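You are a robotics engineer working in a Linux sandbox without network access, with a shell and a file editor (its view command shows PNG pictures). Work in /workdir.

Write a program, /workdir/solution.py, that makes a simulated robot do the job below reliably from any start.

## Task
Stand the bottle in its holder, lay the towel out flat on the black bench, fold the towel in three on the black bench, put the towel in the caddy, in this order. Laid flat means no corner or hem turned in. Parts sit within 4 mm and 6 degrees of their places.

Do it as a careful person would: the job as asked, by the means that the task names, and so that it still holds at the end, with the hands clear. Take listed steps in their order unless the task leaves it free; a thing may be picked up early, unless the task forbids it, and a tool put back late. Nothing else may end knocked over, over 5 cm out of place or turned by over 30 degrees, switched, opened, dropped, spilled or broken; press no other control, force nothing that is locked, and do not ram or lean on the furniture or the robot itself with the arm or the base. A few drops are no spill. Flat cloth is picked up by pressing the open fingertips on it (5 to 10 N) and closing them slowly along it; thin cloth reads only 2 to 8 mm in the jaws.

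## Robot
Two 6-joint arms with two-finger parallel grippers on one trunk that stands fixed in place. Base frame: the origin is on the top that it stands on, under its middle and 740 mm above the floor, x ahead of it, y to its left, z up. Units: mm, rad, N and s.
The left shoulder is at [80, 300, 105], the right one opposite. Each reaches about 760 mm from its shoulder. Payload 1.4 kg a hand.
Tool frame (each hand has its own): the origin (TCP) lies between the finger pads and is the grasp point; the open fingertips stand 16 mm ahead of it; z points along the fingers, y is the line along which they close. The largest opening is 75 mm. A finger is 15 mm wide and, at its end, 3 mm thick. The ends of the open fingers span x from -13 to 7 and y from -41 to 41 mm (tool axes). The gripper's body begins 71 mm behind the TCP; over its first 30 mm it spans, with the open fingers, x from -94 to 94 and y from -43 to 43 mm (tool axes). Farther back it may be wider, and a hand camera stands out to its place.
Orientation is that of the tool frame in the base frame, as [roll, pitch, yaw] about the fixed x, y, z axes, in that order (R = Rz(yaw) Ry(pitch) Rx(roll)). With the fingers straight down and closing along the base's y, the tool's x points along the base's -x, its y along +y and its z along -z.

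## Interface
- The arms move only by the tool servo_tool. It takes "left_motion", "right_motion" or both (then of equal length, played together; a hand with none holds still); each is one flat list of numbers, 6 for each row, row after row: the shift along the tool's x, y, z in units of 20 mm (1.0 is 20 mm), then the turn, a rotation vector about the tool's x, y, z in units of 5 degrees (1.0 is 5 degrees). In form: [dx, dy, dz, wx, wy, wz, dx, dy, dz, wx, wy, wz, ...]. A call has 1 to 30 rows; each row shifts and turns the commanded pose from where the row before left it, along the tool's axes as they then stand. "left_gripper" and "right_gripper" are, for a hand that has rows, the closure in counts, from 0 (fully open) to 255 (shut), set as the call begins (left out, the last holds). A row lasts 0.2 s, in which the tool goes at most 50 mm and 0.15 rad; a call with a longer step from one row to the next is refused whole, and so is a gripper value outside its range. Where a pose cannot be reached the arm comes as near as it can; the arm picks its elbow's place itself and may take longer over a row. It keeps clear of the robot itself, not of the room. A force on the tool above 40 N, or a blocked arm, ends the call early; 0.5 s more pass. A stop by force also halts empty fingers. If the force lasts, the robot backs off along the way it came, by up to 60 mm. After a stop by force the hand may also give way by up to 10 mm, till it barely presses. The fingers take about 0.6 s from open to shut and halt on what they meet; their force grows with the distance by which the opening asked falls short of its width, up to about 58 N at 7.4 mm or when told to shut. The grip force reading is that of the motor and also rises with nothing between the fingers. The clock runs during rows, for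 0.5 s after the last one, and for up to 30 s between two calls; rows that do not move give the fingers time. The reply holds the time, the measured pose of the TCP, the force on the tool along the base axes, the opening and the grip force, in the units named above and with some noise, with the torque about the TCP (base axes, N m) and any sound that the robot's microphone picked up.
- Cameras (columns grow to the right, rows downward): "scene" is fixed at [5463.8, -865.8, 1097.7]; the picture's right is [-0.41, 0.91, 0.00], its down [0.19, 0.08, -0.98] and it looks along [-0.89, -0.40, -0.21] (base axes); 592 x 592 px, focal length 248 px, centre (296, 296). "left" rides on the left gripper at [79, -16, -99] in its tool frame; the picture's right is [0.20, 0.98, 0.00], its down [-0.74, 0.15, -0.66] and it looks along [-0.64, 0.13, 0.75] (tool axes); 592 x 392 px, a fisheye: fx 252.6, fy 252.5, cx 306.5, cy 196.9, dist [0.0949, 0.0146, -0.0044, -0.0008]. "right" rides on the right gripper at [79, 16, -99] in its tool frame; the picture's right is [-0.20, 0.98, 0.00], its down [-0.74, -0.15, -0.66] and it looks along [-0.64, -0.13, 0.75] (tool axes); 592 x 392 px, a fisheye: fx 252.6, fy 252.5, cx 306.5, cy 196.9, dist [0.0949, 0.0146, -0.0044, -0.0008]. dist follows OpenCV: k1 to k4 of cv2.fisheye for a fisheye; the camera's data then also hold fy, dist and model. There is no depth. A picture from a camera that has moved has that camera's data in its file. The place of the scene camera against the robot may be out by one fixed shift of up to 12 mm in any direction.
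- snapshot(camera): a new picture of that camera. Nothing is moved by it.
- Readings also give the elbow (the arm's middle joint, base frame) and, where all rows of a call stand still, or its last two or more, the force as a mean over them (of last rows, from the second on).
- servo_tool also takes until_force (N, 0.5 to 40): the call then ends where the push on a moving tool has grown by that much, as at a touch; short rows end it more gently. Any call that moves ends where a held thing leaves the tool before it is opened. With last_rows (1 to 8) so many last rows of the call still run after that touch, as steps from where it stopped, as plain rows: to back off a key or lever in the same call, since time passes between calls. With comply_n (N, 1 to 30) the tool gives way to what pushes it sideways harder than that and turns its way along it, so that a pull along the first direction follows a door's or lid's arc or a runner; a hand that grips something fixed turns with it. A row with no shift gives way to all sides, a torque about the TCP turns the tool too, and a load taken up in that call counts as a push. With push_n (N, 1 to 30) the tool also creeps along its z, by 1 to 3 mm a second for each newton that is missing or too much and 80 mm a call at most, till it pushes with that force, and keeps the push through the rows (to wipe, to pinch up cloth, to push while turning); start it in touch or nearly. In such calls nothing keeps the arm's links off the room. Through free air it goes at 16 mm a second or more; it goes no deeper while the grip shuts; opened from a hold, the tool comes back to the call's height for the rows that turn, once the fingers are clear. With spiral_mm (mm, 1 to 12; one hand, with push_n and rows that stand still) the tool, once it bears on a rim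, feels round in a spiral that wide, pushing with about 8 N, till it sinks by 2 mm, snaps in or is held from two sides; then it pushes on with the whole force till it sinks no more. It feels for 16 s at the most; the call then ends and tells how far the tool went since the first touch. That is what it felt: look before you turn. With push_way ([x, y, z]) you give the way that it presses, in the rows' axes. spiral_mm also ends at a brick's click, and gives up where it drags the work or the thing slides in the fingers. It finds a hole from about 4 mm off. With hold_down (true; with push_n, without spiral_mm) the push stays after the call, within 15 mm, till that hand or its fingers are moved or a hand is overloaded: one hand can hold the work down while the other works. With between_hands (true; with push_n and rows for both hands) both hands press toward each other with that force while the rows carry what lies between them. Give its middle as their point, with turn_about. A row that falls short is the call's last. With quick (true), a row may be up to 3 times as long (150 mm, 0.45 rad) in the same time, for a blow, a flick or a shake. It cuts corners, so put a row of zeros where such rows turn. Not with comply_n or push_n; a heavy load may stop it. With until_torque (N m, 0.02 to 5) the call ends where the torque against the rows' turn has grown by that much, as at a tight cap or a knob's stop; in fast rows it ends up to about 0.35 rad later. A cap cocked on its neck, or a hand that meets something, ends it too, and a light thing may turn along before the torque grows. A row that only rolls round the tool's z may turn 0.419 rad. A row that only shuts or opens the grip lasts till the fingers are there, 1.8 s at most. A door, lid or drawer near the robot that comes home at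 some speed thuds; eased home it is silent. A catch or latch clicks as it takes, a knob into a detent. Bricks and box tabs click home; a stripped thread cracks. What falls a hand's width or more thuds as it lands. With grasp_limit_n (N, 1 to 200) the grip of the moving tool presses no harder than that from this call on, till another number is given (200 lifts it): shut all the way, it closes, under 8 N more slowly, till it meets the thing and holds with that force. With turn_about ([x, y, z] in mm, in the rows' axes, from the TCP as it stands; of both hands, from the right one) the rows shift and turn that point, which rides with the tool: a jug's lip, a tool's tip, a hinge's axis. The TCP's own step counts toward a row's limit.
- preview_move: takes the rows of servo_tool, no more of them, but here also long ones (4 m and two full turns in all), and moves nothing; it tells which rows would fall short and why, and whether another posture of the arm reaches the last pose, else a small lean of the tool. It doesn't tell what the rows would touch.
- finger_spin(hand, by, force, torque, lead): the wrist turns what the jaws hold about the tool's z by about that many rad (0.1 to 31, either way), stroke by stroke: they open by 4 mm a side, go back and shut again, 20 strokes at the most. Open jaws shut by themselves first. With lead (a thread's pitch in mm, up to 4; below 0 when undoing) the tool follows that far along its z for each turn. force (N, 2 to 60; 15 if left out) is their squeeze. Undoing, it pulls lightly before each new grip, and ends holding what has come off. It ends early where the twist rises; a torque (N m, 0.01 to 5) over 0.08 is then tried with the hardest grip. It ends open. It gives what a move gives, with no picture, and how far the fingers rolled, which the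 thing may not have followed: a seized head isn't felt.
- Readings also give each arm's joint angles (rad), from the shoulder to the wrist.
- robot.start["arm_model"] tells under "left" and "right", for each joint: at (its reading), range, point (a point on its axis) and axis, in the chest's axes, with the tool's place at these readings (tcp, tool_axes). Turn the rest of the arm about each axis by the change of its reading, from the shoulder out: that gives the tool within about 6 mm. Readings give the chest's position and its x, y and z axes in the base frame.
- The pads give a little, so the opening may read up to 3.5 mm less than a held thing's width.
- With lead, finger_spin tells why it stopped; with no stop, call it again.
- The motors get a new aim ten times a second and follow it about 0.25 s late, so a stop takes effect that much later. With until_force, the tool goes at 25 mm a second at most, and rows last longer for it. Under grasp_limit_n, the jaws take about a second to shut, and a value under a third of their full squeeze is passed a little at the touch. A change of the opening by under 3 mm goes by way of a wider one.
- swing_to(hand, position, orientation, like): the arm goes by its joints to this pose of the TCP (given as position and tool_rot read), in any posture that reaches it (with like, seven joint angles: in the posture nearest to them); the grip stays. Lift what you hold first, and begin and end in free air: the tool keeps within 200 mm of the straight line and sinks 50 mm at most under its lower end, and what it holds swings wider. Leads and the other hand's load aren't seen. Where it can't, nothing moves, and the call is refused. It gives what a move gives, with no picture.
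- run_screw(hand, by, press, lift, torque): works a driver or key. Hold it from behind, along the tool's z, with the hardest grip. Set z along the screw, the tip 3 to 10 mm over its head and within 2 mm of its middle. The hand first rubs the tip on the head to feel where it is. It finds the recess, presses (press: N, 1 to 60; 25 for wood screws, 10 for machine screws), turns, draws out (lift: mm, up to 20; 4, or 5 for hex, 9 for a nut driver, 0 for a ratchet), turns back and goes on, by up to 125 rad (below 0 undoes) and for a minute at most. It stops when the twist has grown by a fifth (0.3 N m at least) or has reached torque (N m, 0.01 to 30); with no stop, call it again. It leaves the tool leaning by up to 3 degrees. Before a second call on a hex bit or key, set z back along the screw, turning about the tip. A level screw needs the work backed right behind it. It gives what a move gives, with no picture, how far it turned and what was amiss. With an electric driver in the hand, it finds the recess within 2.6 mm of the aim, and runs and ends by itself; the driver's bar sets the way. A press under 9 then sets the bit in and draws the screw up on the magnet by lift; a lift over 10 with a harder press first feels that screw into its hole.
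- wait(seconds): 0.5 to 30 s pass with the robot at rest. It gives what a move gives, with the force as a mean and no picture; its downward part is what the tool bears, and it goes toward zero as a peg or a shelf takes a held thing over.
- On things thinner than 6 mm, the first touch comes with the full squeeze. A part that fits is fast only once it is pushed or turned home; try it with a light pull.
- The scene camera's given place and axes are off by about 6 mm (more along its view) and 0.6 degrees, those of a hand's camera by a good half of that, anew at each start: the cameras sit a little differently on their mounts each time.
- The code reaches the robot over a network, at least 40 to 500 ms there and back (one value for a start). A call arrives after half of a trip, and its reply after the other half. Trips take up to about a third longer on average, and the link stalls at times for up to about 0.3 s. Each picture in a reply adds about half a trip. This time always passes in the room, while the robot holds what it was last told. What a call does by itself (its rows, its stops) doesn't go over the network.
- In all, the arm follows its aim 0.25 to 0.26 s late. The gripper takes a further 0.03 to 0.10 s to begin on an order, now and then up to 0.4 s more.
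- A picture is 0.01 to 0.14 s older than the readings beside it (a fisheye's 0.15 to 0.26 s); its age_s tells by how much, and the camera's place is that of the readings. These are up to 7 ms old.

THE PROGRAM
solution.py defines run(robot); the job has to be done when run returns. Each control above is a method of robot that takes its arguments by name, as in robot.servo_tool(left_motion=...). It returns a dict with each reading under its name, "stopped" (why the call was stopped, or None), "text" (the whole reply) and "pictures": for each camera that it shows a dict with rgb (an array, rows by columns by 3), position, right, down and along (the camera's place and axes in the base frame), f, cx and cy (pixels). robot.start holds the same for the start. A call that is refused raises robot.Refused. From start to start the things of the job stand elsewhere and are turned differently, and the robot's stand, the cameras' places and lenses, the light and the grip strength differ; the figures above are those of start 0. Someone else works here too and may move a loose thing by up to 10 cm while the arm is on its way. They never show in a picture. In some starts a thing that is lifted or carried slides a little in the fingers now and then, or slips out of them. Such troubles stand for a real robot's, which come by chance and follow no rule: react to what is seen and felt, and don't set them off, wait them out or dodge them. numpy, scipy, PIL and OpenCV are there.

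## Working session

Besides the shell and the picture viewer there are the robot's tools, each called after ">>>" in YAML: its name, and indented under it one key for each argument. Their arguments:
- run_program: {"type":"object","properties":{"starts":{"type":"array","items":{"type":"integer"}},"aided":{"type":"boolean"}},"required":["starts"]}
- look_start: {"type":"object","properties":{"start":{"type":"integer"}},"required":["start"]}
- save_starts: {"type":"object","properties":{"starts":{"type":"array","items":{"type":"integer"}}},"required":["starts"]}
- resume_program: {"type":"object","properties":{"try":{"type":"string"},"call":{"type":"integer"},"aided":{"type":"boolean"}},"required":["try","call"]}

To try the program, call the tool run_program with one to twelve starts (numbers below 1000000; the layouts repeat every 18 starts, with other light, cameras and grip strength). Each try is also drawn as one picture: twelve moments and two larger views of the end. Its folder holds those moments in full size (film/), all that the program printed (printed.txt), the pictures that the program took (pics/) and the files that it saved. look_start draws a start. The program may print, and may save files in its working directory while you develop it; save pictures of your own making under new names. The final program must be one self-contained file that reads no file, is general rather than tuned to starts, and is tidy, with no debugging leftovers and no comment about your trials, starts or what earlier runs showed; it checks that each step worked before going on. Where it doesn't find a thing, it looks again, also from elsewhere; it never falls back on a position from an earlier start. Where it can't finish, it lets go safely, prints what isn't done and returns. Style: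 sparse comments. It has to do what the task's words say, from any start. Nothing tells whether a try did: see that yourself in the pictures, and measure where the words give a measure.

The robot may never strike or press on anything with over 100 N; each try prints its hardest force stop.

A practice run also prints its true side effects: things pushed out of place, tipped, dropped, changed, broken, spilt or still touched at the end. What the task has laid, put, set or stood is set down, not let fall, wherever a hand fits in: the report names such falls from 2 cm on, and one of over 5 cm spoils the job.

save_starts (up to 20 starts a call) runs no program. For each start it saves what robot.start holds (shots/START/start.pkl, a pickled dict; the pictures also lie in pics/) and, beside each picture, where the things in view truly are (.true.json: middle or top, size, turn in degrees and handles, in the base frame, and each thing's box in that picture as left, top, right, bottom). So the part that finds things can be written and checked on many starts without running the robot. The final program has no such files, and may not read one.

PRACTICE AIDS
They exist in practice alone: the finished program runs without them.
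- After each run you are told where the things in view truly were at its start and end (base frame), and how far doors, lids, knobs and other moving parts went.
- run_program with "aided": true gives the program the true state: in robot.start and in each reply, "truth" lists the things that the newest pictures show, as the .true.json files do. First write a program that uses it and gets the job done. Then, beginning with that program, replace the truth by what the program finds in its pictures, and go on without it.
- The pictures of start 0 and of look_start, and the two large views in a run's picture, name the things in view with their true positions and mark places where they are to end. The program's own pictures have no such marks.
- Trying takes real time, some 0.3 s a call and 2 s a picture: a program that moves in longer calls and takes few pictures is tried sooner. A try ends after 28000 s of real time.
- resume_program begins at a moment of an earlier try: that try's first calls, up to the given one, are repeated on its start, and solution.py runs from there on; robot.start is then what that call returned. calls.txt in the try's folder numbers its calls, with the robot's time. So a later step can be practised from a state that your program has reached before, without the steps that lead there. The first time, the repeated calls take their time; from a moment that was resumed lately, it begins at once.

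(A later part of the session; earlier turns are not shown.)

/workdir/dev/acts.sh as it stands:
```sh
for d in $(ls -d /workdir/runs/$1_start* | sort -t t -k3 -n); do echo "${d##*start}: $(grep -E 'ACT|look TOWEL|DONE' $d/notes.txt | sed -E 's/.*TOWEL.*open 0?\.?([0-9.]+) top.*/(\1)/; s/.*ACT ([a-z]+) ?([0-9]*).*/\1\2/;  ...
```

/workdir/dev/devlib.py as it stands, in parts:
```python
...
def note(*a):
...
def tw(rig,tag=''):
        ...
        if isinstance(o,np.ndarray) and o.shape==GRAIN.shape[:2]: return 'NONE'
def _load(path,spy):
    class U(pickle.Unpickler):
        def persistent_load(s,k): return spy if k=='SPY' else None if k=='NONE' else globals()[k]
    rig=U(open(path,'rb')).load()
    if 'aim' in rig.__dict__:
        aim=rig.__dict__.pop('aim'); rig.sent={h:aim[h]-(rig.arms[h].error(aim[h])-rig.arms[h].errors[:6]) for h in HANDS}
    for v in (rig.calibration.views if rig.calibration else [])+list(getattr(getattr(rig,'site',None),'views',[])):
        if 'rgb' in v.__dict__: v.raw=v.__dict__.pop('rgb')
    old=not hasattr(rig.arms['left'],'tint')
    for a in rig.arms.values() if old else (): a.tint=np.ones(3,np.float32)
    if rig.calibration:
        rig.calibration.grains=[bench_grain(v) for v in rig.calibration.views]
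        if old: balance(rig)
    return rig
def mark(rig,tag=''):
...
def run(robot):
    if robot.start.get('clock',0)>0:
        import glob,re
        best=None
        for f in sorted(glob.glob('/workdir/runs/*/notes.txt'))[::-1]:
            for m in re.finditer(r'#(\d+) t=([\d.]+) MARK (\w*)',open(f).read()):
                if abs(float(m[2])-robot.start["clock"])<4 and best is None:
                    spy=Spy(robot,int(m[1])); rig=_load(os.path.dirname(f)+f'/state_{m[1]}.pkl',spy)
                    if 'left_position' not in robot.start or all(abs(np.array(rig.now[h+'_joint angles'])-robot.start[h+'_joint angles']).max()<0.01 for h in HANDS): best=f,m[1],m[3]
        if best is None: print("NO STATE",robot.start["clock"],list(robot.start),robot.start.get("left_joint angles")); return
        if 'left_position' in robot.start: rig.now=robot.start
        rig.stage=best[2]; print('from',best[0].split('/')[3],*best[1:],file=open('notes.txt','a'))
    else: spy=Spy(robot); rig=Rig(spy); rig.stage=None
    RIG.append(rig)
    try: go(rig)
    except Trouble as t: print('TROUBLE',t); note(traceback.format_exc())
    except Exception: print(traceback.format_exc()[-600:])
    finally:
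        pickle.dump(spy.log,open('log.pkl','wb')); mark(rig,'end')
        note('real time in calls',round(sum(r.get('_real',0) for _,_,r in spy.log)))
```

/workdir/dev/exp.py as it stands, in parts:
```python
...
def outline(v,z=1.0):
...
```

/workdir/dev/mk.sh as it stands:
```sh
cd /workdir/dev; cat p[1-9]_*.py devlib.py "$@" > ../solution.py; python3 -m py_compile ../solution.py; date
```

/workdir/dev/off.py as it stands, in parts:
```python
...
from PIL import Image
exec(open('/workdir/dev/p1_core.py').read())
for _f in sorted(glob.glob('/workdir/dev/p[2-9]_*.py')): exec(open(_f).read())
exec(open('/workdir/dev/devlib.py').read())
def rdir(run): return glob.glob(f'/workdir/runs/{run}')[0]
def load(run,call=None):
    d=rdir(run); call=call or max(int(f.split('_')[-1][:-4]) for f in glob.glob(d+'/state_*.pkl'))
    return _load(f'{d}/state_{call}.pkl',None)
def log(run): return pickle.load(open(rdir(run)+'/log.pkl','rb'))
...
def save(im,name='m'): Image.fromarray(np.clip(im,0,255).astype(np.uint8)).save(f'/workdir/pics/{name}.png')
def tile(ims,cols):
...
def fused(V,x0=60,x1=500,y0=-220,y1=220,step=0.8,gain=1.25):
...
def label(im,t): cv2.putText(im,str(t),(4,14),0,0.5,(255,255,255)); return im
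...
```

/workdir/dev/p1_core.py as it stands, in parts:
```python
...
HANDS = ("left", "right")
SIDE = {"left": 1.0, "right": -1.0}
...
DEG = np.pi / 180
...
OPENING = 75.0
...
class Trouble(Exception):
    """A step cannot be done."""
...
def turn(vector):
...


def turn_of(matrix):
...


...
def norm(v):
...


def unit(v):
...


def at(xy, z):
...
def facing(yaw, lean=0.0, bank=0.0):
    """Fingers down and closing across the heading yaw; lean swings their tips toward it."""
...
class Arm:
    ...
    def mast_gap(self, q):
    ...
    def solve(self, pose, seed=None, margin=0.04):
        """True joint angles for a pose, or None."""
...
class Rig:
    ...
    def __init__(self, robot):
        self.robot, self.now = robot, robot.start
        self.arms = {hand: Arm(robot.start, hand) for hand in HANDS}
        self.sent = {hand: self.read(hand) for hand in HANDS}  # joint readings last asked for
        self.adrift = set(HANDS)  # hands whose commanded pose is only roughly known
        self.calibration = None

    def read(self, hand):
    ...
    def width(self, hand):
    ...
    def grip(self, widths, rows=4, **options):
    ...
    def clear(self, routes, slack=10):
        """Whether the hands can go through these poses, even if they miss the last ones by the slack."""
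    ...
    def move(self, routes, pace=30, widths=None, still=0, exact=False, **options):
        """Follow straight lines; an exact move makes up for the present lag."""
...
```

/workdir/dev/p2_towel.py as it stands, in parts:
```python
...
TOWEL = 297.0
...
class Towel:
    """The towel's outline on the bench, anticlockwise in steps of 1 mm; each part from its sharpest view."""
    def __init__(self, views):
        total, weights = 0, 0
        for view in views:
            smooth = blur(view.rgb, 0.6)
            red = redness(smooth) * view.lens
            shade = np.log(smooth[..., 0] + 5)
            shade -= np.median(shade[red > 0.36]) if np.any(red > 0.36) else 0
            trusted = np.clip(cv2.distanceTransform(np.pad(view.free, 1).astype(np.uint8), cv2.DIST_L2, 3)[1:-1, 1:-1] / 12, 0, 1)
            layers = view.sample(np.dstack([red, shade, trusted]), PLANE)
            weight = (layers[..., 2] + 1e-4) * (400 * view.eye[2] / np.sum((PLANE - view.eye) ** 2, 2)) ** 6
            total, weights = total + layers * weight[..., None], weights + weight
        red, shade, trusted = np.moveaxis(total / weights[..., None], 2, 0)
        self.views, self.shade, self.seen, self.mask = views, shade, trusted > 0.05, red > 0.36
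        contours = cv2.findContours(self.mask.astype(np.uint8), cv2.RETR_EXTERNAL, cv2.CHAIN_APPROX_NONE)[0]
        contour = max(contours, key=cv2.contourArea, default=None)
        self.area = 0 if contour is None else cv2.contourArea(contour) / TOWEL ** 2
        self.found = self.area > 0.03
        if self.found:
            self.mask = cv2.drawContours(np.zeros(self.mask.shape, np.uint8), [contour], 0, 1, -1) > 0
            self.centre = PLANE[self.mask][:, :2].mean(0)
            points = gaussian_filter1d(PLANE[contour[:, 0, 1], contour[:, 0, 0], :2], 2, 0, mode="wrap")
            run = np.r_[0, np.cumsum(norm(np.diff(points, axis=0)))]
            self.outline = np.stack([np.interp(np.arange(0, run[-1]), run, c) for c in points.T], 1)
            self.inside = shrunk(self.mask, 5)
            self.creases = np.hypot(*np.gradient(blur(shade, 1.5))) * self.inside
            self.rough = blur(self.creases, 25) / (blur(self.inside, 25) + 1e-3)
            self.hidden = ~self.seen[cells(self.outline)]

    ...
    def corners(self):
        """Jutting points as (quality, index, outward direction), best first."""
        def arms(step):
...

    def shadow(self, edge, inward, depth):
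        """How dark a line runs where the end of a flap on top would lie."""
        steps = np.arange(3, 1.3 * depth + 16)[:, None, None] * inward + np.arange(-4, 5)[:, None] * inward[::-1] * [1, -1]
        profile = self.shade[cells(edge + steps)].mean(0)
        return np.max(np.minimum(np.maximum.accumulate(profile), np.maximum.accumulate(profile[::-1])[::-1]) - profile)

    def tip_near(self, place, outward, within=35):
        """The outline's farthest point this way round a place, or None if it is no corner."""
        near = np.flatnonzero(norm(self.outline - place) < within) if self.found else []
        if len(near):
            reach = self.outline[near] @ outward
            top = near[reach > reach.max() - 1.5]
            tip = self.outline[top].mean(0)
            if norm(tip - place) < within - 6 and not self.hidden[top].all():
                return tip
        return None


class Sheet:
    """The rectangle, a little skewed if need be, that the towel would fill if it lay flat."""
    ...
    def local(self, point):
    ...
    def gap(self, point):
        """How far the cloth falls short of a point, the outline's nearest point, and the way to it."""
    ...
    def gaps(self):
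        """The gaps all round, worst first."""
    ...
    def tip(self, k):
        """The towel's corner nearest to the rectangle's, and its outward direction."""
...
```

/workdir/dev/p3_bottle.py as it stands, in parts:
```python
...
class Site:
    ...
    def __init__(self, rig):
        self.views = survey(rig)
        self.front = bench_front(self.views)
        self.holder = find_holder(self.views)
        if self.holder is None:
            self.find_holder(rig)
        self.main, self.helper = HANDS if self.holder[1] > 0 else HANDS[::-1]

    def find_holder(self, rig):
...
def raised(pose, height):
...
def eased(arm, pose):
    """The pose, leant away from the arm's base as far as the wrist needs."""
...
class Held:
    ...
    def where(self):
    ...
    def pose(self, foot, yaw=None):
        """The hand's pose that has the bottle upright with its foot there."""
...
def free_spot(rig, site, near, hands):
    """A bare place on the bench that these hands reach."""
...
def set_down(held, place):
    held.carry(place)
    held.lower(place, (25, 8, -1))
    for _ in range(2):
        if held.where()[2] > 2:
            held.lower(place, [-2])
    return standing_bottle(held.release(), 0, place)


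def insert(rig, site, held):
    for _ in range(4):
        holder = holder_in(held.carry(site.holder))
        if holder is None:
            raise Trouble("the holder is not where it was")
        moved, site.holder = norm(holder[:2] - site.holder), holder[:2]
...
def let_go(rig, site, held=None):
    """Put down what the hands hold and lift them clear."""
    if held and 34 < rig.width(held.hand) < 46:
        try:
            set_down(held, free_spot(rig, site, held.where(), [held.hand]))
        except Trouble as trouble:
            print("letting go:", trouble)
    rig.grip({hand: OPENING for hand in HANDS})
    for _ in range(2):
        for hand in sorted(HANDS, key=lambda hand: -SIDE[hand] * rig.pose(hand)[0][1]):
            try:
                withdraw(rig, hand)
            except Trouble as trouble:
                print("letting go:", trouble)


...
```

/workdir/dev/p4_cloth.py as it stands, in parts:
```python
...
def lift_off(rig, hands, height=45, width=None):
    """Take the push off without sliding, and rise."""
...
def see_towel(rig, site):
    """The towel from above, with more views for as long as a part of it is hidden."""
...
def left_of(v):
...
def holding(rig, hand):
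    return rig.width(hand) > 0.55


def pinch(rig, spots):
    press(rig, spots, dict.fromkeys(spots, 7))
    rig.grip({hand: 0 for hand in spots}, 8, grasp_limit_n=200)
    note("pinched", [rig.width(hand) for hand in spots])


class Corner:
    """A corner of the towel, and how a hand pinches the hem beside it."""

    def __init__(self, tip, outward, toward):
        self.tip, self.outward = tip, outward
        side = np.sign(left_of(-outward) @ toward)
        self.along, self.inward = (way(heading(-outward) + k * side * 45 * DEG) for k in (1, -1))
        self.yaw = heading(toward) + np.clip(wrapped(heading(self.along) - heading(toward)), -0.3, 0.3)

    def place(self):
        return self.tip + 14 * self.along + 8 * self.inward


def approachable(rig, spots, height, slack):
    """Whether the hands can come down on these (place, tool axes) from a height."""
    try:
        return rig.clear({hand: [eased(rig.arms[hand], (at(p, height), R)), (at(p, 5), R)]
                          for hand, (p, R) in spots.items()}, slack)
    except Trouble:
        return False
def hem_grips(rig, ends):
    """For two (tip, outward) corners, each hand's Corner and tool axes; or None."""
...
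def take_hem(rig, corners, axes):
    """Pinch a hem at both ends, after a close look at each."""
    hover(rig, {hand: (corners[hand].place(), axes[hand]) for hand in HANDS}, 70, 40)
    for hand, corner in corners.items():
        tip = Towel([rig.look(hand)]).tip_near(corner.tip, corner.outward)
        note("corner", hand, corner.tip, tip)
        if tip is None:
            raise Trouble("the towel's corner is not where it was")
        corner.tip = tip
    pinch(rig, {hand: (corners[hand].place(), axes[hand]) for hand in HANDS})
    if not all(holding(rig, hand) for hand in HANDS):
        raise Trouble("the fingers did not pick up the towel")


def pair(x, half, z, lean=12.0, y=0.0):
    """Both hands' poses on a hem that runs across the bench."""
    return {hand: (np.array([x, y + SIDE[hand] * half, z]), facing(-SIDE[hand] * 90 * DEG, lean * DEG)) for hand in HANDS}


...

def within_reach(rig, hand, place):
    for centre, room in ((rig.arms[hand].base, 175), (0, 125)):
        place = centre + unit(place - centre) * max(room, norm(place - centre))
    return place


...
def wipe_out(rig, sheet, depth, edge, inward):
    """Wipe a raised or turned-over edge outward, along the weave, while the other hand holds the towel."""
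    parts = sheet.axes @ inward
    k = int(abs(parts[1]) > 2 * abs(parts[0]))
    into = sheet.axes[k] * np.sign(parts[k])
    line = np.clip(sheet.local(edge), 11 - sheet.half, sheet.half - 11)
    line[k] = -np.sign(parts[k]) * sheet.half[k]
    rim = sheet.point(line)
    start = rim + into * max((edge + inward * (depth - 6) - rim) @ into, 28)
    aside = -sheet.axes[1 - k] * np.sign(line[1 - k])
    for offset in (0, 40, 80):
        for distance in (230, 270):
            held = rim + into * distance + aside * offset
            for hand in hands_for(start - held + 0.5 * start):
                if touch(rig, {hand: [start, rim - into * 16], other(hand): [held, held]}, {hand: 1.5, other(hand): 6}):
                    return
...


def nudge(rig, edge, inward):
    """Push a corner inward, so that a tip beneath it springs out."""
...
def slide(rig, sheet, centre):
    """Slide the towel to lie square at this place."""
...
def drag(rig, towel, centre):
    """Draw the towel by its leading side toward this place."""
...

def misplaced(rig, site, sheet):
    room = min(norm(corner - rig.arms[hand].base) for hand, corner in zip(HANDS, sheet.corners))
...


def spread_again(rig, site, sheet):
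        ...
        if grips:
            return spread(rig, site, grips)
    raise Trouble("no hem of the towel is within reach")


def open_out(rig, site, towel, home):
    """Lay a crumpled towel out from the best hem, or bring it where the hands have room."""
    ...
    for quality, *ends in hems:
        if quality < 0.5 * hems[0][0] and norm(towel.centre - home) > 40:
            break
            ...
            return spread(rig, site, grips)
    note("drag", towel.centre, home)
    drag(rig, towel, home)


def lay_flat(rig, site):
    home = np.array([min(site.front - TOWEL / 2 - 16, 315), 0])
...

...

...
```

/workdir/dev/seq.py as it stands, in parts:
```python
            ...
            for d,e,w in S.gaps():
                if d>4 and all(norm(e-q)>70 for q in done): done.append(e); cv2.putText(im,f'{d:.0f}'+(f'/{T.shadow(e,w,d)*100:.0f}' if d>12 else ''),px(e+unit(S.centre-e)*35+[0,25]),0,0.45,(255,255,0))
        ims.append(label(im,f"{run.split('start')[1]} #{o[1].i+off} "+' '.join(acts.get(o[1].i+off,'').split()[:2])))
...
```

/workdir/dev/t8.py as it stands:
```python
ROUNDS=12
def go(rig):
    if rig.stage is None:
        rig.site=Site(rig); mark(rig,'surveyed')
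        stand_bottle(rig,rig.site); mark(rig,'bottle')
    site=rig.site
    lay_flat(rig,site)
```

```bash
cd /workdir/dev; python3 - <<'E'
s=open('p2_towel.py').read()
a=s.index('    def shadow(self'); b=s.index('    def tip_near')
s=s[:a]+s[b:]
s=s.replace("self.views, self.shade, self.seen, self.mask = views, shade, trusted > 0.05, red > 0.36","self.views, self.seen, self.mask = views, trusted > 0.05, red > 0.36")
open('p2_towel.py','w').write(s)
s=open('seq.py').read()
s=s.replace("+(f'/{T.shadow(e,w,d)*100:.0f}' if d>12 else '')","").replace("+[0,25]","+[0,8]")
open('seq.py','w').write(s)

s=open('p1_core.py').read()
s=s.replace("""        self.calibration = None
""","""        self.laden = set()  # hands that have pinched the towel
        self.calibration = None
""")
open('p1_core.py','w').write(s)

s=open('p3_bottle.py').read()
s=s.replace('''    if held and 34 < rig.width(held.hand) < 46:
        try:
            set_down(held, free_spot(rig, site, held.where(), [held.hand]))
        except Trouble as trouble:
            print("letting go:", trouble)
    rig.grip({hand: OPENING for hand in HANDS})
''','''    for _ in range(2):
        try:
            if held and 34 < rig.width(held.hand) < 46:
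                set_down(held, free_spot(rig, site, held.where(), [held.hand]))
            elif rig.laden:
                lower_towel(rig, site)
        except Trouble as trouble:
            print("letting go:", trouble)
    rig.grip({hand: 60 for hand in HANDS})
    rig.laden.clear()
''')
open('p3_bottle.py','w').write(s)

s=open('p4_cloth.py').read()
s=s.replace("return rig.width(hand) > 0.55","return rig.width(hand) > 0.25")
s=s.replace('''grasp_limit_n=200)
    note("pinched", [rig.width(hand) for hand in spots])
''','''grasp_limit_n=200)
    rig.laden = set(spots)
    note("pinched", [rig.width(hand) for hand in spots])
    if not all(holding(rig, hand) for hand in spots):
        raise Trouble("the fingers did not pick up the towel")


def release(rig, width):
    rig.grip(dict.fromkeys(rig.laden, width))
    rig.laden = set()


def lower_towel(rig, site):
    """Bring the pinched towel back over the bench and down onto it."""
    poses = {hand: rig.pose(hand) for hand in rig.laden}
    if max(point[2] for point, _ in poses.values()) > 35:
        routes = {}
        for hand, (point, R) in poses.items():
            place = np.clip(point[:2], [180, -190], [site.front - 170, 190])
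            routes[hand] = [eased(rig.arms[hand], (at(place, z), R)) for z in (point[2] if abs(point[1]) > 300 else 60, 25)]
        rig.move(routes, 24)
    rig.laden = set()
''')
s=s.replace('''    if not all(holding(rig, hand) for hand in HANDS):
        raise Trouble("the fingers did not pick up the towel")


def pair''','''

def pair''')
a=s.index('def pair('); b=s.index('def within_reach')
s=s[:a]+'''def pair(x, half, z, lean=12.0, tilt=0.0):
    """Both hands' poses on a hem that runs across the bench; tilt swings the fingertips ahead."""
    return {hand: (np.array([x, SIDE[hand] * half, z]),
                   turn([0, -tilt * DEG, 0]) @ facing(-SIDE[hand] * 90 * DEG, lean * DEG)) for hand in HANDS}


def move_pair(rig, poses, pace=30, still=0):
    rig.move({hand: [eased(rig.arms[hand], pose[hand]) for pose in poses] for hand in HANDS}, pace, still=still)


def spread(rig, site, corners, axes):
    """Hang the towel taut from one hem and lay it down, trailing toward the robot."""
    take_hem(rig, corners, axes)
    tips = np.array([rig.pose(hand)[0] for hand in HANDS])
    flipped = left_of(tips[1] - tips[0]) @ sum(corner.inward for corner in corners.values()) < 0
    x, reached = np.clip(tips[:, 0].mean(), 240, 380), min(norm(tips[0] - tips[1]) / 2, 130)
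    move_pair(rig, [{hand: raised(rig.pose(hand), 25) for hand in HANDS},
                    pair(x, reached, 70, np.interp(reached, [60, 110], [32, 18]))], 20)
    for half in [half for half in (103, 118, 133, 148) if half > reached + 5]:
        move_pair(rig, [pair(x, half, 70, 18)], 10, still=2)
        reached = (rig.pose("left")[0][1] - rig.pose("right")[0][1]) / 2
        if reached < half - 8:
            break
    if not all(holding(rig, hand) for hand in HANDS):
        raise Trouble("the towel slipped out of the fingers")
    half, near = reached + 4, np.clip(site.front - 300, 135, 165)
    lean, run = np.interp(half, [80, 100, 135], [26, 18, 7]), min(380, site.front + 20 - near)
    move_pair(rig, [pair((x + near + run) / 2, half, 190, lean + 5), pair(near + run, half, 315, lean)], still=2)
    path = [(run, 0, np.interp(run, [265, 380], [240, 295])), (265, 0, 240), (140, 0, 130), (30, 4, 25), (0, 7, 8)]
    move_pair(rig, [pair(near + ahead, half - slack, z, lean, 32 * flipped) for ahead, slack, z in path], 24, still=1)
    note("laid", "flipped" if flipped else "straight", round(half)); tw(rig, 'laid'); mark(rig, 'laid')
    release(rig, 16 if flipped else 36)
    if flipped:
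        move_pair(rig, [pair(near - 22, half, 10, lean, 32)], 10)
    lift_off(rig, HANDS, 60)


'''+s[b:]
s=s.replace("rim - into * 16]","rim - into * 30]")
s=s.replace("return spread(rig, site, grips)","return spread(rig, site, *grips)")
a=s.index('def misplaced('); b=s.index('def open_out')
s=s[:a]+'''def misplaced(rig, site, sheet, slack=0):
    room = min(norm(corner - rig.arms[hand].base) for hand, corner in zip(HANDS, sheet.corners))
    beyond = sheet.towel.outline[:, 0].max() - min(site.front + 1, 510)
    return max(160 - room, beyond, abs(sheet.yaw) / DEG - 9, abs(sheet.centre[1]) - 45) > slack


def spread_again(rig, site, sheet, by_near):
    """Lay a mostly open towel anew, from its near or its far hem."""
    for ends in ((0, 1), (2, 3))[::1 if by_near else -1]:
        grips = hem_grips(rig, [sheet.tip(k) for k in ends])
        if grips:
            return spread(rig, site, *grips)
    slide(rig, sheet, site.home)


'''+s[b:]
s=s.replace("def open_out(rig, site, towel, home):","def open_out(rig, site, towel):").replace("norm(towel.centre - home) > 40","norm(towel.centre - site.home) > 40").replace('''    note("drag", towel.centre, home)
    drag(rig, towel, home)''','''    note("drag", towel.centre)
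    drag(rig, towel, site.home)''')
a=s.index('def lay_flat(')
s=s[:a]+'''class Smoothing:
    """What has been tried on the towel's faults since it was last laid, and what to try next."""

    def __init__(self):
        self.treated, self.slides = [], 0

    def failures(self, sheet, depth, edge):
        return sum(norm(edge - sheet.centre - place) < 50 and depth > 0.75 * before for place, before in self.treated)

    def faults(self, sheet):
        return [gap for gap in sheet.gaps() if gap[0] > (6 if self.failures(sheet, *gap[:2]) < 3 else 11)]

    def choose(self, sheet):
        """The fault that the fingertips can stroke out next, or None if the towel has to be laid anew."""
        faults = self.faults(sheet)
        rolled = [gap for gap in faults if gap[0] > 12 and gap[2] @ sheet.axes[0] > 0.9]
        for depth, edge, inward in faults:
            near = sheet.local(edge)[0] < -50
            allowed = 3 if depth < 14 else 2 if near and (rolled or depth < 35) else 1 if depth < 20 else 0
            if self.failures(sheet, depth, edge) >= allowed:
                return next((gap for gap in rolled if not self.failures(sheet, *gap[:2])), None)
        return (rolled + faults)[0]


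def lay_flat(rig, site):
    smoothing, by_near = Smoothing(), False
    for _ in range(ROUNDS):
        towel = see_towel(rig, site)
        sheet = Sheet(towel)
        faults = smoothing.faults(sheet)
        fault = faults and smoothing.choose(sheet)
        tw(rig, 'look'); mark(rig, 'look')
        try:
            if towel.area < 0.72:
                smoothing = Smoothing()
                note("ACT open")
                open_out(rig, site, towel)
            elif fault is None:
                sound = all(sheet.gap(corner)[0] < 15 for corner in sheet.corners[:2])
                smoothing, by_near = Smoothing(), sound and not by_near
                note("ACT again", round(faults[0][0]), by_near)
                spread_again(rig, site, sheet, by_near)
            elif smoothing.slides < 3 and misplaced(rig, site, sheet, 15 if faults else 0):
                smoothing.slides += 1
                note("ACT slide", sheet.centre, round(sheet.yaw / DEG))
                slide(rig, sheet, site.home)
            elif not faults:
                note("DONE")
                return sheet
            else:
                depth, edge, inward = fault
                failures = smoothing.failures(sheet, depth, edge)
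                smoothing.treated.append((edge - sheet.centre, depth))
                if failures == 1 and depth < 14:
                    note("ACT nudge", round(depth), edge)
                    nudge(rig, edge, inward)
                else:
                    note("ACT wipe", round(depth), edge)
                    wipe_out(rig, sheet, depth, edge, inward)
        except Trouble as trouble:
            print("towel:", trouble)
            let_go(rig, site)
    raise Trouble("the towel does not lie flat")
'''
open('p4_cloth.py','w').write(s)
s=open('p3_bottle.py').read()
s=s.replace('''        self.holder = find_holder(self.views)
''','''        self.home = np.array([min(self.front - TOWEL / 2 - 6, 305), 0])
        self.holder = find_holder(self.views)
''',1)
open('p3_bottle.py','w').write(s)
s=open('devlib.py').read()
s=s.replace("    old=not hasattr","    if not hasattr(rig,'laden'): rig.laden=set()\n    if hasattr(rig,'site'): rig.site.home=np.array([min(rig.site.front - TOWEL / 2 - 6, 305), 0])\n    old=not hasattr")
open('devlib.py','w').write(s)
E
cat > q.py <<'E'
from off import *
# reach check of the new lay path
rig=load('043_start7')
for front in (435,485,535,635):
  for half in (100,138):
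    for fl in (0,1):
        near=np.clip(front-300,135,165); lean, run = np.interp(half, [80, 100, 135], [26, 18, 7]), min(380, front + 20 - near)
        path = [(run, 0, np.interp(run, [265, 380], [240, 295])), (265, 0, 240), (140, 0, 130), (30, 4, 25), (0, 7, 8),(-22*fl,0,10)]
        out=[]
        for a,sl,z in path:
            P=pair(near+a,half-sl,z,lean,32*fl)['left']; E=eased(rig.arms['left'],P); q=rig.arms['left'].solve(E)
            out.append((int(norm(turn_of(E[1]@P[1].T))/DEG),int(rig.arms['left'].mast_gap(q)),int(q[5]/DEG),int(q[4]/DEG)))
        print(front,half,fl,out)
print(rig.arms['left'].limits/DEG)
E
python3 q.py
```

```text
435 100 0 [(23, 211, -63, 72), (14, 203, -60, 73), (0, 175, -47, 75), (0, 86, -27, 80), (0, 65, -20, 82), (0, 71, -21, 82)]
435 100 1 [(0, 196, -62, 89), (0, 184, -58, 93), (0, 121, -41, 104), (0, 9, -13, 118), (0, -13, -3, 121), (0, -12, 4, 123)]
435 138 0 [(26, 209, -64, 84), (20, 202, -60, 84), (0, 177, -49, 84), (0, 100, -29, 85), (0, 76, -21, 86), (0, 80, -22, 86)]
435 138 1 [(0, 197, -62, 99), (0, 184, -58, 102), (0, 123, -39, 111), (0, 10, -7, 120), (0, -12, 3, 121), (0, -11, 11, 121)]
485 100 0 [(29, 224, -66, 72), (17, 207, -62, 72), (0, 185, -51, 75), (0, 107, -33, 78), (0, 84, -27, 80), (0, 89, -28, 80)]
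485 100 1 [(0, 211, -66, 87), (0, 192, -61, 91), (0, 141, -46, 101), (0, 37, -22, 114), (0, 7, -12, 118), (0, -2, -5, 120)]
485 138 0 [(32, 219, -67, 84), (20, 205, -62, 84), (0, 186, -52, 83), (0, 120, -35, 85), (0, 98, -28, 85), (0, 104, -29, 85)]
485 138 1 [(2, 207, -66, 98), (0, 192, -60, 100), (0, 143, -45, 108), (0, 38, -17, 118), (0, 7, -6, 120), (0, -2, 0, 121)]
535 100 0 [(38, 229, -67, 71), (17, 207, -62, 72), (0, 185, -51, 75), (0, 107, -33, 78), (0, 84, -27, 80), (0, 89, -28, 80)]
535 100 1 [(8, 217, -68, 86), (0, 192, -61, 91), (0, 141, -46, 101), (0, 37, -22, 114), (0, 7, -12, 118), (0, -2, -5, 120)]
535 138 0 [(38, 236, -68, 85), (20, 205, -62, 84), (0, 186, -52, 83), (0, 120, -35, 85), (0, 98, -28, 85), (0, 104, -29, 85)]
535 138 1 [(8, 222, -68, 97), (0, 192, -60, 100), (0, 143, -45, 108), (0, 38, -17, 118), (0, 7, -6, 120), (0, -2, 0, 121)]
635 100 0 [(38, 229, -67, 71), (17, 207, -62, 72), (0, 185, -51, 75), (0, 107, -33, 78), (0, 84, -27, 80), (0, 89, -28, 80)]
635 100 1 [(8, 217, -68, 86), (0, 192, -61, 91), (0, 141, -46, 101), (0, 37, -22, 114), (0, 7, -12, 118), (0, -2, -5, 120)]
635 138 0 [(38, 236, -68, 85), (20, 205, -62, 84), (0, 186, -52, 83), (0, 120, -35, 85), (0, 98, -28, 85), (0, 104, -29, 85)]
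635 138 1 [(8, 222, -68, 97), (0, 192, -60, 100), (0, 143, -45, 108), (0, 38, -17, 118), (0, 7, -6, 120), (0, -2, 0, 121)]
[[-148.  173.]
 [ -88.  118.]
 [   2.  175.]
 [ -88.   88.]
 [   2.  178.]
 [-118.  118.]]
```

```bash
cd /workdir/dev; cat > q.py <<'E'
from off import *
rig=load('043_start7'); arm=rig.arms['left']
for half in (100,138):
  for x in (115,135,145,165):
    for lean in (7,18,28):
        out=[]
        for tilt in (0,15,22,30,40):
            P=pair(x,half,10,lean,tilt)['left']; q=arm.solve(P)
            out.append(None if q is None else (int(arm.mast_gap(q)),int(q[2]/DEG)))
        print(half,x,lean,out)
E
python3 q.py
```

```text
100 115 7 [(41, 133), (-11, 135), (-31, 136), (-47, 136), (-46, 135)]
100 115 18 [(58, 142), (12, 145), (-2, 146), (-11, 146), (-10, 146)]
100 115 28 [(68, 150), (42, 154), (30, 155), (23, 155), (22, 155)]
100 135 7 [(55, 131), (9, 135), (-12, 136), (-34, 137), (-49, 137)]
100 135 18 [(71, 141), (30, 145), (11, 146), (-4, 148), (-12, 148)]
100 135 28 [(81, 149), (57, 154), (42, 155), (29, 157), (22, 158)]
100 145 7 [(62, 131), (20, 135), (-2, 137), (-25, 138), (-45, 138)]
100 145 18 [(76, 140), (40, 145), (20, 147), (2, 148), (-10, 149)]
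100 145 28 [(88, 148), (65, 153), (49, 155), (34, 157), (24, 159)]
100 165 7 [(75, 129), (42, 135), (19, 137), (-5, 139), (-31, 140)]
100 165 18 [(89, 138), (60, 144), (38, 147), (17, 149), (-1, 151)]
100 165 28 [(101, 146), (83, 153), (65, 155), (47, 158), (32, 161)]
138 115 7 [(59, 140), (13, 142), (-1, 143), (-10, 143), (-8, 142)]
138 115 18 [(83, 147), (44, 151), (32, 151), (25, 152), (28, 151)]
138 115 28 [(101, 154), (76, 158), (66, 159), (60, 160), (61, 159)]
138 135 7 [(80, 138), (31, 142), (12, 144), (-3, 145), (-11, 145)]
138 135 18 [(102, 146), (59, 151), (43, 152), (30, 153), (25, 154)]
138 135 28 [(111, 153), (89, 158), (76, 160), (65, 161), (60, 162)]
138 145 7 [(90, 138), (40, 142), (20, 144), (2, 145), (-10, 146)]
138 145 18 [(108, 145), (67, 151), (50, 152), (35, 154), (26, 155)]
138 145 28 [(117, 152), (97, 158), (82, 160), (69, 162), (61, 164)]
138 165 7 [(104, 136), (61, 142), (39, 144), (17, 146), (-1, 148)]
138 165 18 [(119, 143), (85, 150), (66, 153), (48, 155), (32, 157)]
138 165 28 [(129, 150), (113, 157), (97, 160), (81, 163), (67, 166)]
```

```bash
cd /workdir/dev; python3 - <<'E'
s=open('p4_cloth.py').read()
s=s.replace("np.clip(site.front - 300, 135, 165)","np.clip(site.front - 290, 147, 170)")
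s=s.replace('''min(380, site.front + 20 - near)
    move_pair(rig, [pair((x + near + run) / 2, half, 190, lean + 5), pair(near + run, half, 315, lean)], still=2)
''','''min(375, site.front + 20 - near)
    lean, tilt = next(((max(lean, 8 + tilt / 3), tilt) for tilt in (32, 24, 16) if flipped and rig.clear(
        {hand: [pair(near - back, half - 7, 10, max(lean, 8 + tilt / 3), tilt)[hand] for back in (0, 20)] for hand in HANDS}, 3)), (lean, 0))
    move_pair(rig, [pair((x + near + run) / 2, half, 190, lean + 5), pair(near + run, half, 315, lean)], still=2)
''')
s=s.replace("lean, 32 * flipped)","lean, tilt)").replace("pair(near - 22, half, 10, lean, 32)","pair(near - 20, half - 7, 10, lean, tilt)").replace('round(half)); tw','round(half), tilt); tw')
open('p4_cloth.py','w').write(s)
E
sed -i 's/ROUNDS=12/ROUNDS=9/' t8.py; sh mk.sh t8.py
```

```text
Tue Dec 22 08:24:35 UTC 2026
```

>>> run_program:
  starts: [0,3,7,16,8,14,1,4,6,10,11,17]
  aided: true

```text
start 0: the program ran to its end; ended at 318 s after 172 calls; force stops 0; side effects: none; picture: runs/044_start0/film.png
truly, at the start (base frame, mm): towel middle [386.0, -12.0, 12.0], its own corners [[404.0, -58.0, 2.0], [459.0, -6.0, 1.0], [274.0, 15.0, 1.0], [295.0, -132.0, 1.0]], 36% lying open; black bench top [175.0, 300.0, 0.0], turned 90.0 degrees; caddy top [315.0, 600.0, 4.0], turned 90.0 degrees; caddy middle [315.0, 630.0, 21.0], turned 90.0 degrees
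truly, at the end (base frame, mm): towel middle [287.0, 12.0, 1.0], its own corners [[144.0, -143.0, 2.0], [137.0, 149.0, 8.0], [429.0, 165.0, 5.0], [439.0, -129.0, 8.0]], 99% lying open; black bench top [175.0, 300.0, 0.0], turned 90.0 degrees; caddy top [315.0, 600.0, 4.0], turned 90.0 degrees
towel: a move was stopped (out of reach)
TROUBLE the towel does not lie flat

start 3: the program ran to its end; ended at 569 s after 264 calls; force stops 0; side effects: none; picture: runs/044_start3/film.png
truly, at the start (base frame, mm): towel middle [292.0, -21.0, 15.0], its own corners [[326.0, -70.0, 3.0], [370.0, -13.0, 1.0], [182.0, 22.0, 1.0], [166.0, -104.0, 1.0]], 35% lying open; black bench top [75.0, 250.0, 0.0], turned 90.0 degrees; caddy top [215.0, 550.0, 4.0], turned 90.0 degrees; caddy middle [215.0, 580.0, 21.0], turned 90.0 degrees
truly, at the end (base frame, mm): towel middle [237.0, 7.0, 3.0], its own corners [[96.0, -128.0, 15.0], [113.0, 155.0, 11.0], [394.0, 134.0, 13.0], [367.0, -141.0, 6.0]], 96% lying open; black bench top [75.0, 250.0, 0.0], turned 90.0 degrees; caddy top [215.0, 549.0, 4.0], turned 90.0 degrees
towel: the towel's corner is not where it was
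towel: a move was stopped (out of reach)
TROUBLE the towel does not lie flat

start 7: the program ran to its end; ended at 316 s after 179 calls; force stops 0; side effects: none; picture: runs/044_start7/film.png
truly, at the start (base frame, mm): towel middle [239.0, -34.0, 13.0], its own corners [[261.0, -75.0, 6.0], [328.0, -27.0, 1.0], [154.0, 84.0, 3.0], [114.0, -118.0, 1.0]], 34% lying open; black bench top [75.0, 250.0, 0.0], turned 90.0 degrees; caddy top [215.0, 550.0, 4.0], turned 90.0 degrees; caddy middle [215.0, 580.0, 21.0], turned 90.0 degrees
truly, at the end (base frame, mm): towel middle [273.0, -1.0, 1.0], its own corners [[415.0, -151.0, 1.0], [423.0, 141.0, 1.0], [128.0, 144.0, 7.0], [123.0, -145.0, 6.0]], 98% lying open; black bench top [75.0, 250.0, 0.0], turned 90.0 degrees; caddy top [215.0, 550.0, 4.0], turned 90.0 degrees
towel: an edge of the towel is out of reach

start 16: the program ran to its end; ended at 446 s after 202 calls; force stops 0; side effects: none; picture: runs/044_start16/film.png
truly, at the start (base frame, mm): towel middle [335.0, 38.0, 15.0], its own corners [[373.0, 24.0, 4.0], [407.0, 93.0, 1.0], [232.0, 58.0, 1.0], [259.0, -45.0, 1.0]], 32% lying open; black bench top [125.0, 300.0, 0.0], turned 90.0 degrees; caddy top [265.0, 600.0, 4.0], turned 90.0 degrees; caddy middle [265.0, 630.0, 21.0], turned 90.0 degrees
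truly, at the end (base frame, mm): towel middle [307.0, -15.0, 2.0], its own corners [[177.0, 149.0, 9.0], [466.0, 111.0, 14.0], [434.0, -180.0, 1.0], [149.0, -141.0, 15.0]], 99% lying open; black bench top [125.0, 300.0, 0.0], turned 90.0 degrees; caddy top [265.0, 600.0, 4.0], turned 90.0 degrees
towel: the fingers did not pick up the towel

start 8: the program ran to its end; ended at 380 s after 187 calls; force stops 0; side effects: none; picture: runs/044_start8/film.png
truly, at the start (base frame, mm): towel middle [210.0, 61.0, 14.0], its own corners [[244.0, 12.0, 9.0], [291.0, 69.0, 1.0], [102.0, 110.0, 1.0], [118.0, -50.0, 1.0]], 35% lying open; black bench top [125.0, 300.0, 0.0], turned 90.0 degrees; caddy top [265.0, 600.0, 4.0], turned 90.0 degrees; caddy middle [265.0, 630.0, 21.0], turned 90.0 degrees
truly, at the end (base frame, mm): towel middle [284.0, 7.0, 1.0], its own corners [[433.0, -141.0, 1.0], [426.0, 149.0, 1.0], [139.0, 149.0, 16.0], [136.0, -138.0, 1.0]], 99% lying open; black bench top [125.0, 300.0, 0.0], turned 90.0 degrees; caddy top [265.0, 600.0, 4.0], turned 90.0 degrees

start 14: the program ran to its end; ended at 387 s after 195 calls; force stops 0; side effects: none; picture: runs/044_start14/film.png
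truly, at the start (base frame, mm): towel middle [289.0, 92.0, 12.0], its own corners [[315.0, 66.0, 1.0], [377.0, 107.0, 1.0], [184.0, 121.0, 1.0], [214.0, -36.0, 1.0]], 41% lying open; black bench top [125.0, 300.0, 0.0], turned 90.0 degrees; caddy top [265.0, 600.0, 4.0], turned 90.0 degrees; caddy middle [265.0, 630.0, 21.0], turned 90.0 degrees
truly, at the end (base frame, mm): towel middle [304.0, 4.0, 1.0], its own corners [[165.0, -150.0, 11.0], [154.0, 140.0, 10.0], [444.0, 159.0, 2.0], [457.0, -137.0, 5.0]], 100% lying open; black bench top [125.0, 300.0, 0.0], turned 90.0 degrees; caddy top [265.0, 600.0, 4.0], turned 90.0 degrees
TROUBLE the towel does not lie flat

start 1: the program ran to its end; ended at 289 s after 162 calls; force stops 0; side effects: none; picture: runs/044_start1/film.png
truly, at the start (base frame, mm): lens cleaner bottle middle [81.0, -135.0, 53.0], turned 73.0 degrees; towel middle [292.0, -38.0, 18.0], its own corners [[319.0, -73.0, 4.0], [369.0, -13.0, 1.0], [189.0, 4.0, 1.0], [198.0, -153.0, 1.0]], 30% lying open; caddy top [265.0, 500.0, 4.0], turned 90.0 degrees; caddy middle [265.0, 530.0, 21.0], turned 90.0 degrees
truly, at the end (base frame, mm): lens cleaner bottle middle [304.0, 608.0, 57.0], turned -175.0 degrees; towel middle [291.0, -5.0, 2.0], its own corners [[143.0, -149.0, 12.0], [151.0, 144.0, 9.0], [443.0, 137.0, 1.0], [432.0, -157.0, 9.0]], 99% lying open; black bench top [125.0, 200.0, 0.0], turned 90.0 degrees; caddy top [265.0, 500.0, 4.0], turned 90.0 degrees

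start 4: the program ran to its end; ended at 381 s after 164 calls; force stops 0; side effects: none; picture: runs/044_start4/film.png
truly, at the start (base frame, mm): lens cleaner bottle middle [220.0, -204.0, 53.0], turned -42.0 degrees; towel middle [311.0, 50.0, 12.0], its own corners [[397.0, -31.0, 1.0], [381.0, 57.0, 1.0], [199.0, 90.0, 1.0], [199.0, -56.0, 1.0]], 40% lying open; black bench top [175.0, 250.0, 0.0], turned 90.0 degrees; caddy top [315.0, 550.0, 4.0], turned 90.0 degrees; caddy middle [315.0, 580.0, 21.0], turned 90.0 degrees
truly, at the end (base frame, mm): lens cleaner bottle middle [354.0, 659.0, 57.0], turned 80.0 degrees; towel middle [289.0, 5.0, 2.0], its own corners [[160.0, -157.0, 12.0], [136.0, 127.0, 19.0], [418.0, 165.0, 6.0], [442.0, -129.0, 14.0]], 98% lying open; black bench top [175.0, 250.0, 0.0], turned 90.0 degrees; caddy middle [315.0, 580.0, 21.0], turned 90.0 degrees
towel: a move was stopped (out of reach)
TROUBLE the towel does not lie flat

start 6: the program ran to its end; ended at 359 s after 180 calls; force stops 0; side effects: none; picture: runs/044_start6/film.png
truly, at the start (base frame, mm): towel middle [366.0, -135.0, 15.0], its own corners [[430.0, -158.0, 12.0], [433.0, -81.0, 1.0], [221.0, -106.0, 1.0], [310.0, -275.0, 2.0]], 33% lying open; black bench top [175.0, 150.0, 0.0], turned 90.0 degrees; caddy top [315.0, 450.0, 4.0], turned 90.0 degrees; caddy middle [315.0, 480.0, 21.0], turned 90.0 degrees
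truly, at the end (base frame, mm): towel middle [293.0, -2.0, 3.0], its own corners [[454.0, -131.0, 1.0], [401.0, 151.0, 1.0], [151.0, 134.0, 4.0], [163.0, -153.0, 13.0]], 92% lying open; black bench top [175.0, 150.0, 0.0], turned 90.0 degrees; caddy top [315.0, 449.0, 4.0], turned 90.0 degrees; caddy middle [315.0, 480.0, 21.0], turned 90.0 degrees
TROUBLE the towel does not lie flat

start 10: the program ran to its end; ended at 514 s after 244 calls; force stops 0; side effects: none; picture: runs/044_start10/film.png
truly, at the start (base frame, mm): towel middle [262.0, 47.0, 19.0], its own corners [[283.0, 6.0, 5.0], [338.0, 62.0, 1.0], [159.0, 78.0, 1.0], [157.0, -60.0, 1.0]], 33% lying open; black bench top [125.0, 300.0, 0.0], turned 90.0 degrees; caddy top [265.0, 600.0, 4.0], turned 90.0 degrees; caddy middle [265.0, 630.0, 21.0], turned 90.0 degrees
truly, at the end (base frame, mm): towel middle [275.0, 27.0, 4.0], its own corners [[421.0, -99.0, 1.0], [407.0, 118.0, 7.0], [165.0, 25.0, 2.0], [140.0, -97.0, 16.0]], 74% lying open; black bench top [125.0, 300.0, 0.0], turned 90.0 degrees; caddy top [265.0, 599.0, 4.0], turned 90.0 degrees
TROUBLE the towel does not lie flat

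start 11: the program ran to its end; ended at 429 s after 196 calls; force stops 0; side effects: care bottle is still touched; picture: runs/044_start11/film.png
truly, at the start (base frame, mm): towel middle [300.0, 84.0, 14.0], its own corners [[340.0, 62.0, 1.0], [380.0, 117.0, 1.0], [195.0, 112.0, 1.0], [205.0, -46.0, 1.0]], 36% lying open; black bench top [125.0, 300.0, 0.0], turned 90.0 degrees; caddy top [265.0, 600.0, 4.0], turned 90.0 degrees; caddy middle [265.0, 630.0, 21.0], turned 90.0 degrees
truly, at the end (base frame, mm): lens cleaner bottle middle [22.0, -75.0, 49.0], turned -128.0 degrees; towel middle [300.0, 84.0, 14.0], its own corners [[340.0, 62.0, 1.0], [380.0, 117.0, 1.0], [195.0, 112.0, 1.0], [205.0, -46.0, 1.0]], 36% lying open; black bench top [125.0, 300.0, 0.0], turned 90.0 degrees; caddy top [265.0, 600.0, 4.0], turned 90.0 degrees; caddy middle [265.0, 630.0, 21.0], turned 90.0 degrees
bottle: a move was stopped (stopped in row 1 (right hand): the held thing left the tool; the commanded pose is now the measured one)
bottle: the bottle is out of reach
bottle: the bottle is out of reach
bottle: the bottle is out of reach
bottle: the bottle is out of reach
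bottle: the bottle is out of reach
bottle: the bottle is out of reach
bottle: the bottle is out of reach
bottle: the bottle is out of reach
bottle: the bottle is out of reach
TROUBLE the bottle is not in its holder

start 17: the program ran to its end; ended at 232 s after 125 calls; force stops 0; side effects: none; picture: runs/044_start17/film.png
truly, at the start (base frame, mm): towel middle [336.0, 73.0, 14.0], its own corners [[371.0, 32.0, 4.0], [415.0, 89.0, 1.0], [233.0, 126.0, 1.0], [231.0, -27.0, 1.0]], 36% lying open; black bench top [125.0, 300.0, 0.0], turned 90.0 degrees; caddy top [265.0, 600.0, 4.0], turned 90.0 degrees; caddy middle [265.0, 630.0, 21.0], turned 90.0 degrees
truly, at the end (base frame, mm): towel middle [293.0, 6.0, 2.0], its own corners [[153.0, -142.0, 12.0], [154.0, 150.0, 15.0], [440.0, 151.0, 9.0], [435.0, -141.0, 13.0]], 98% lying open; black bench top [125.0, 300.0, 0.0], turned 90.0 degrees
```

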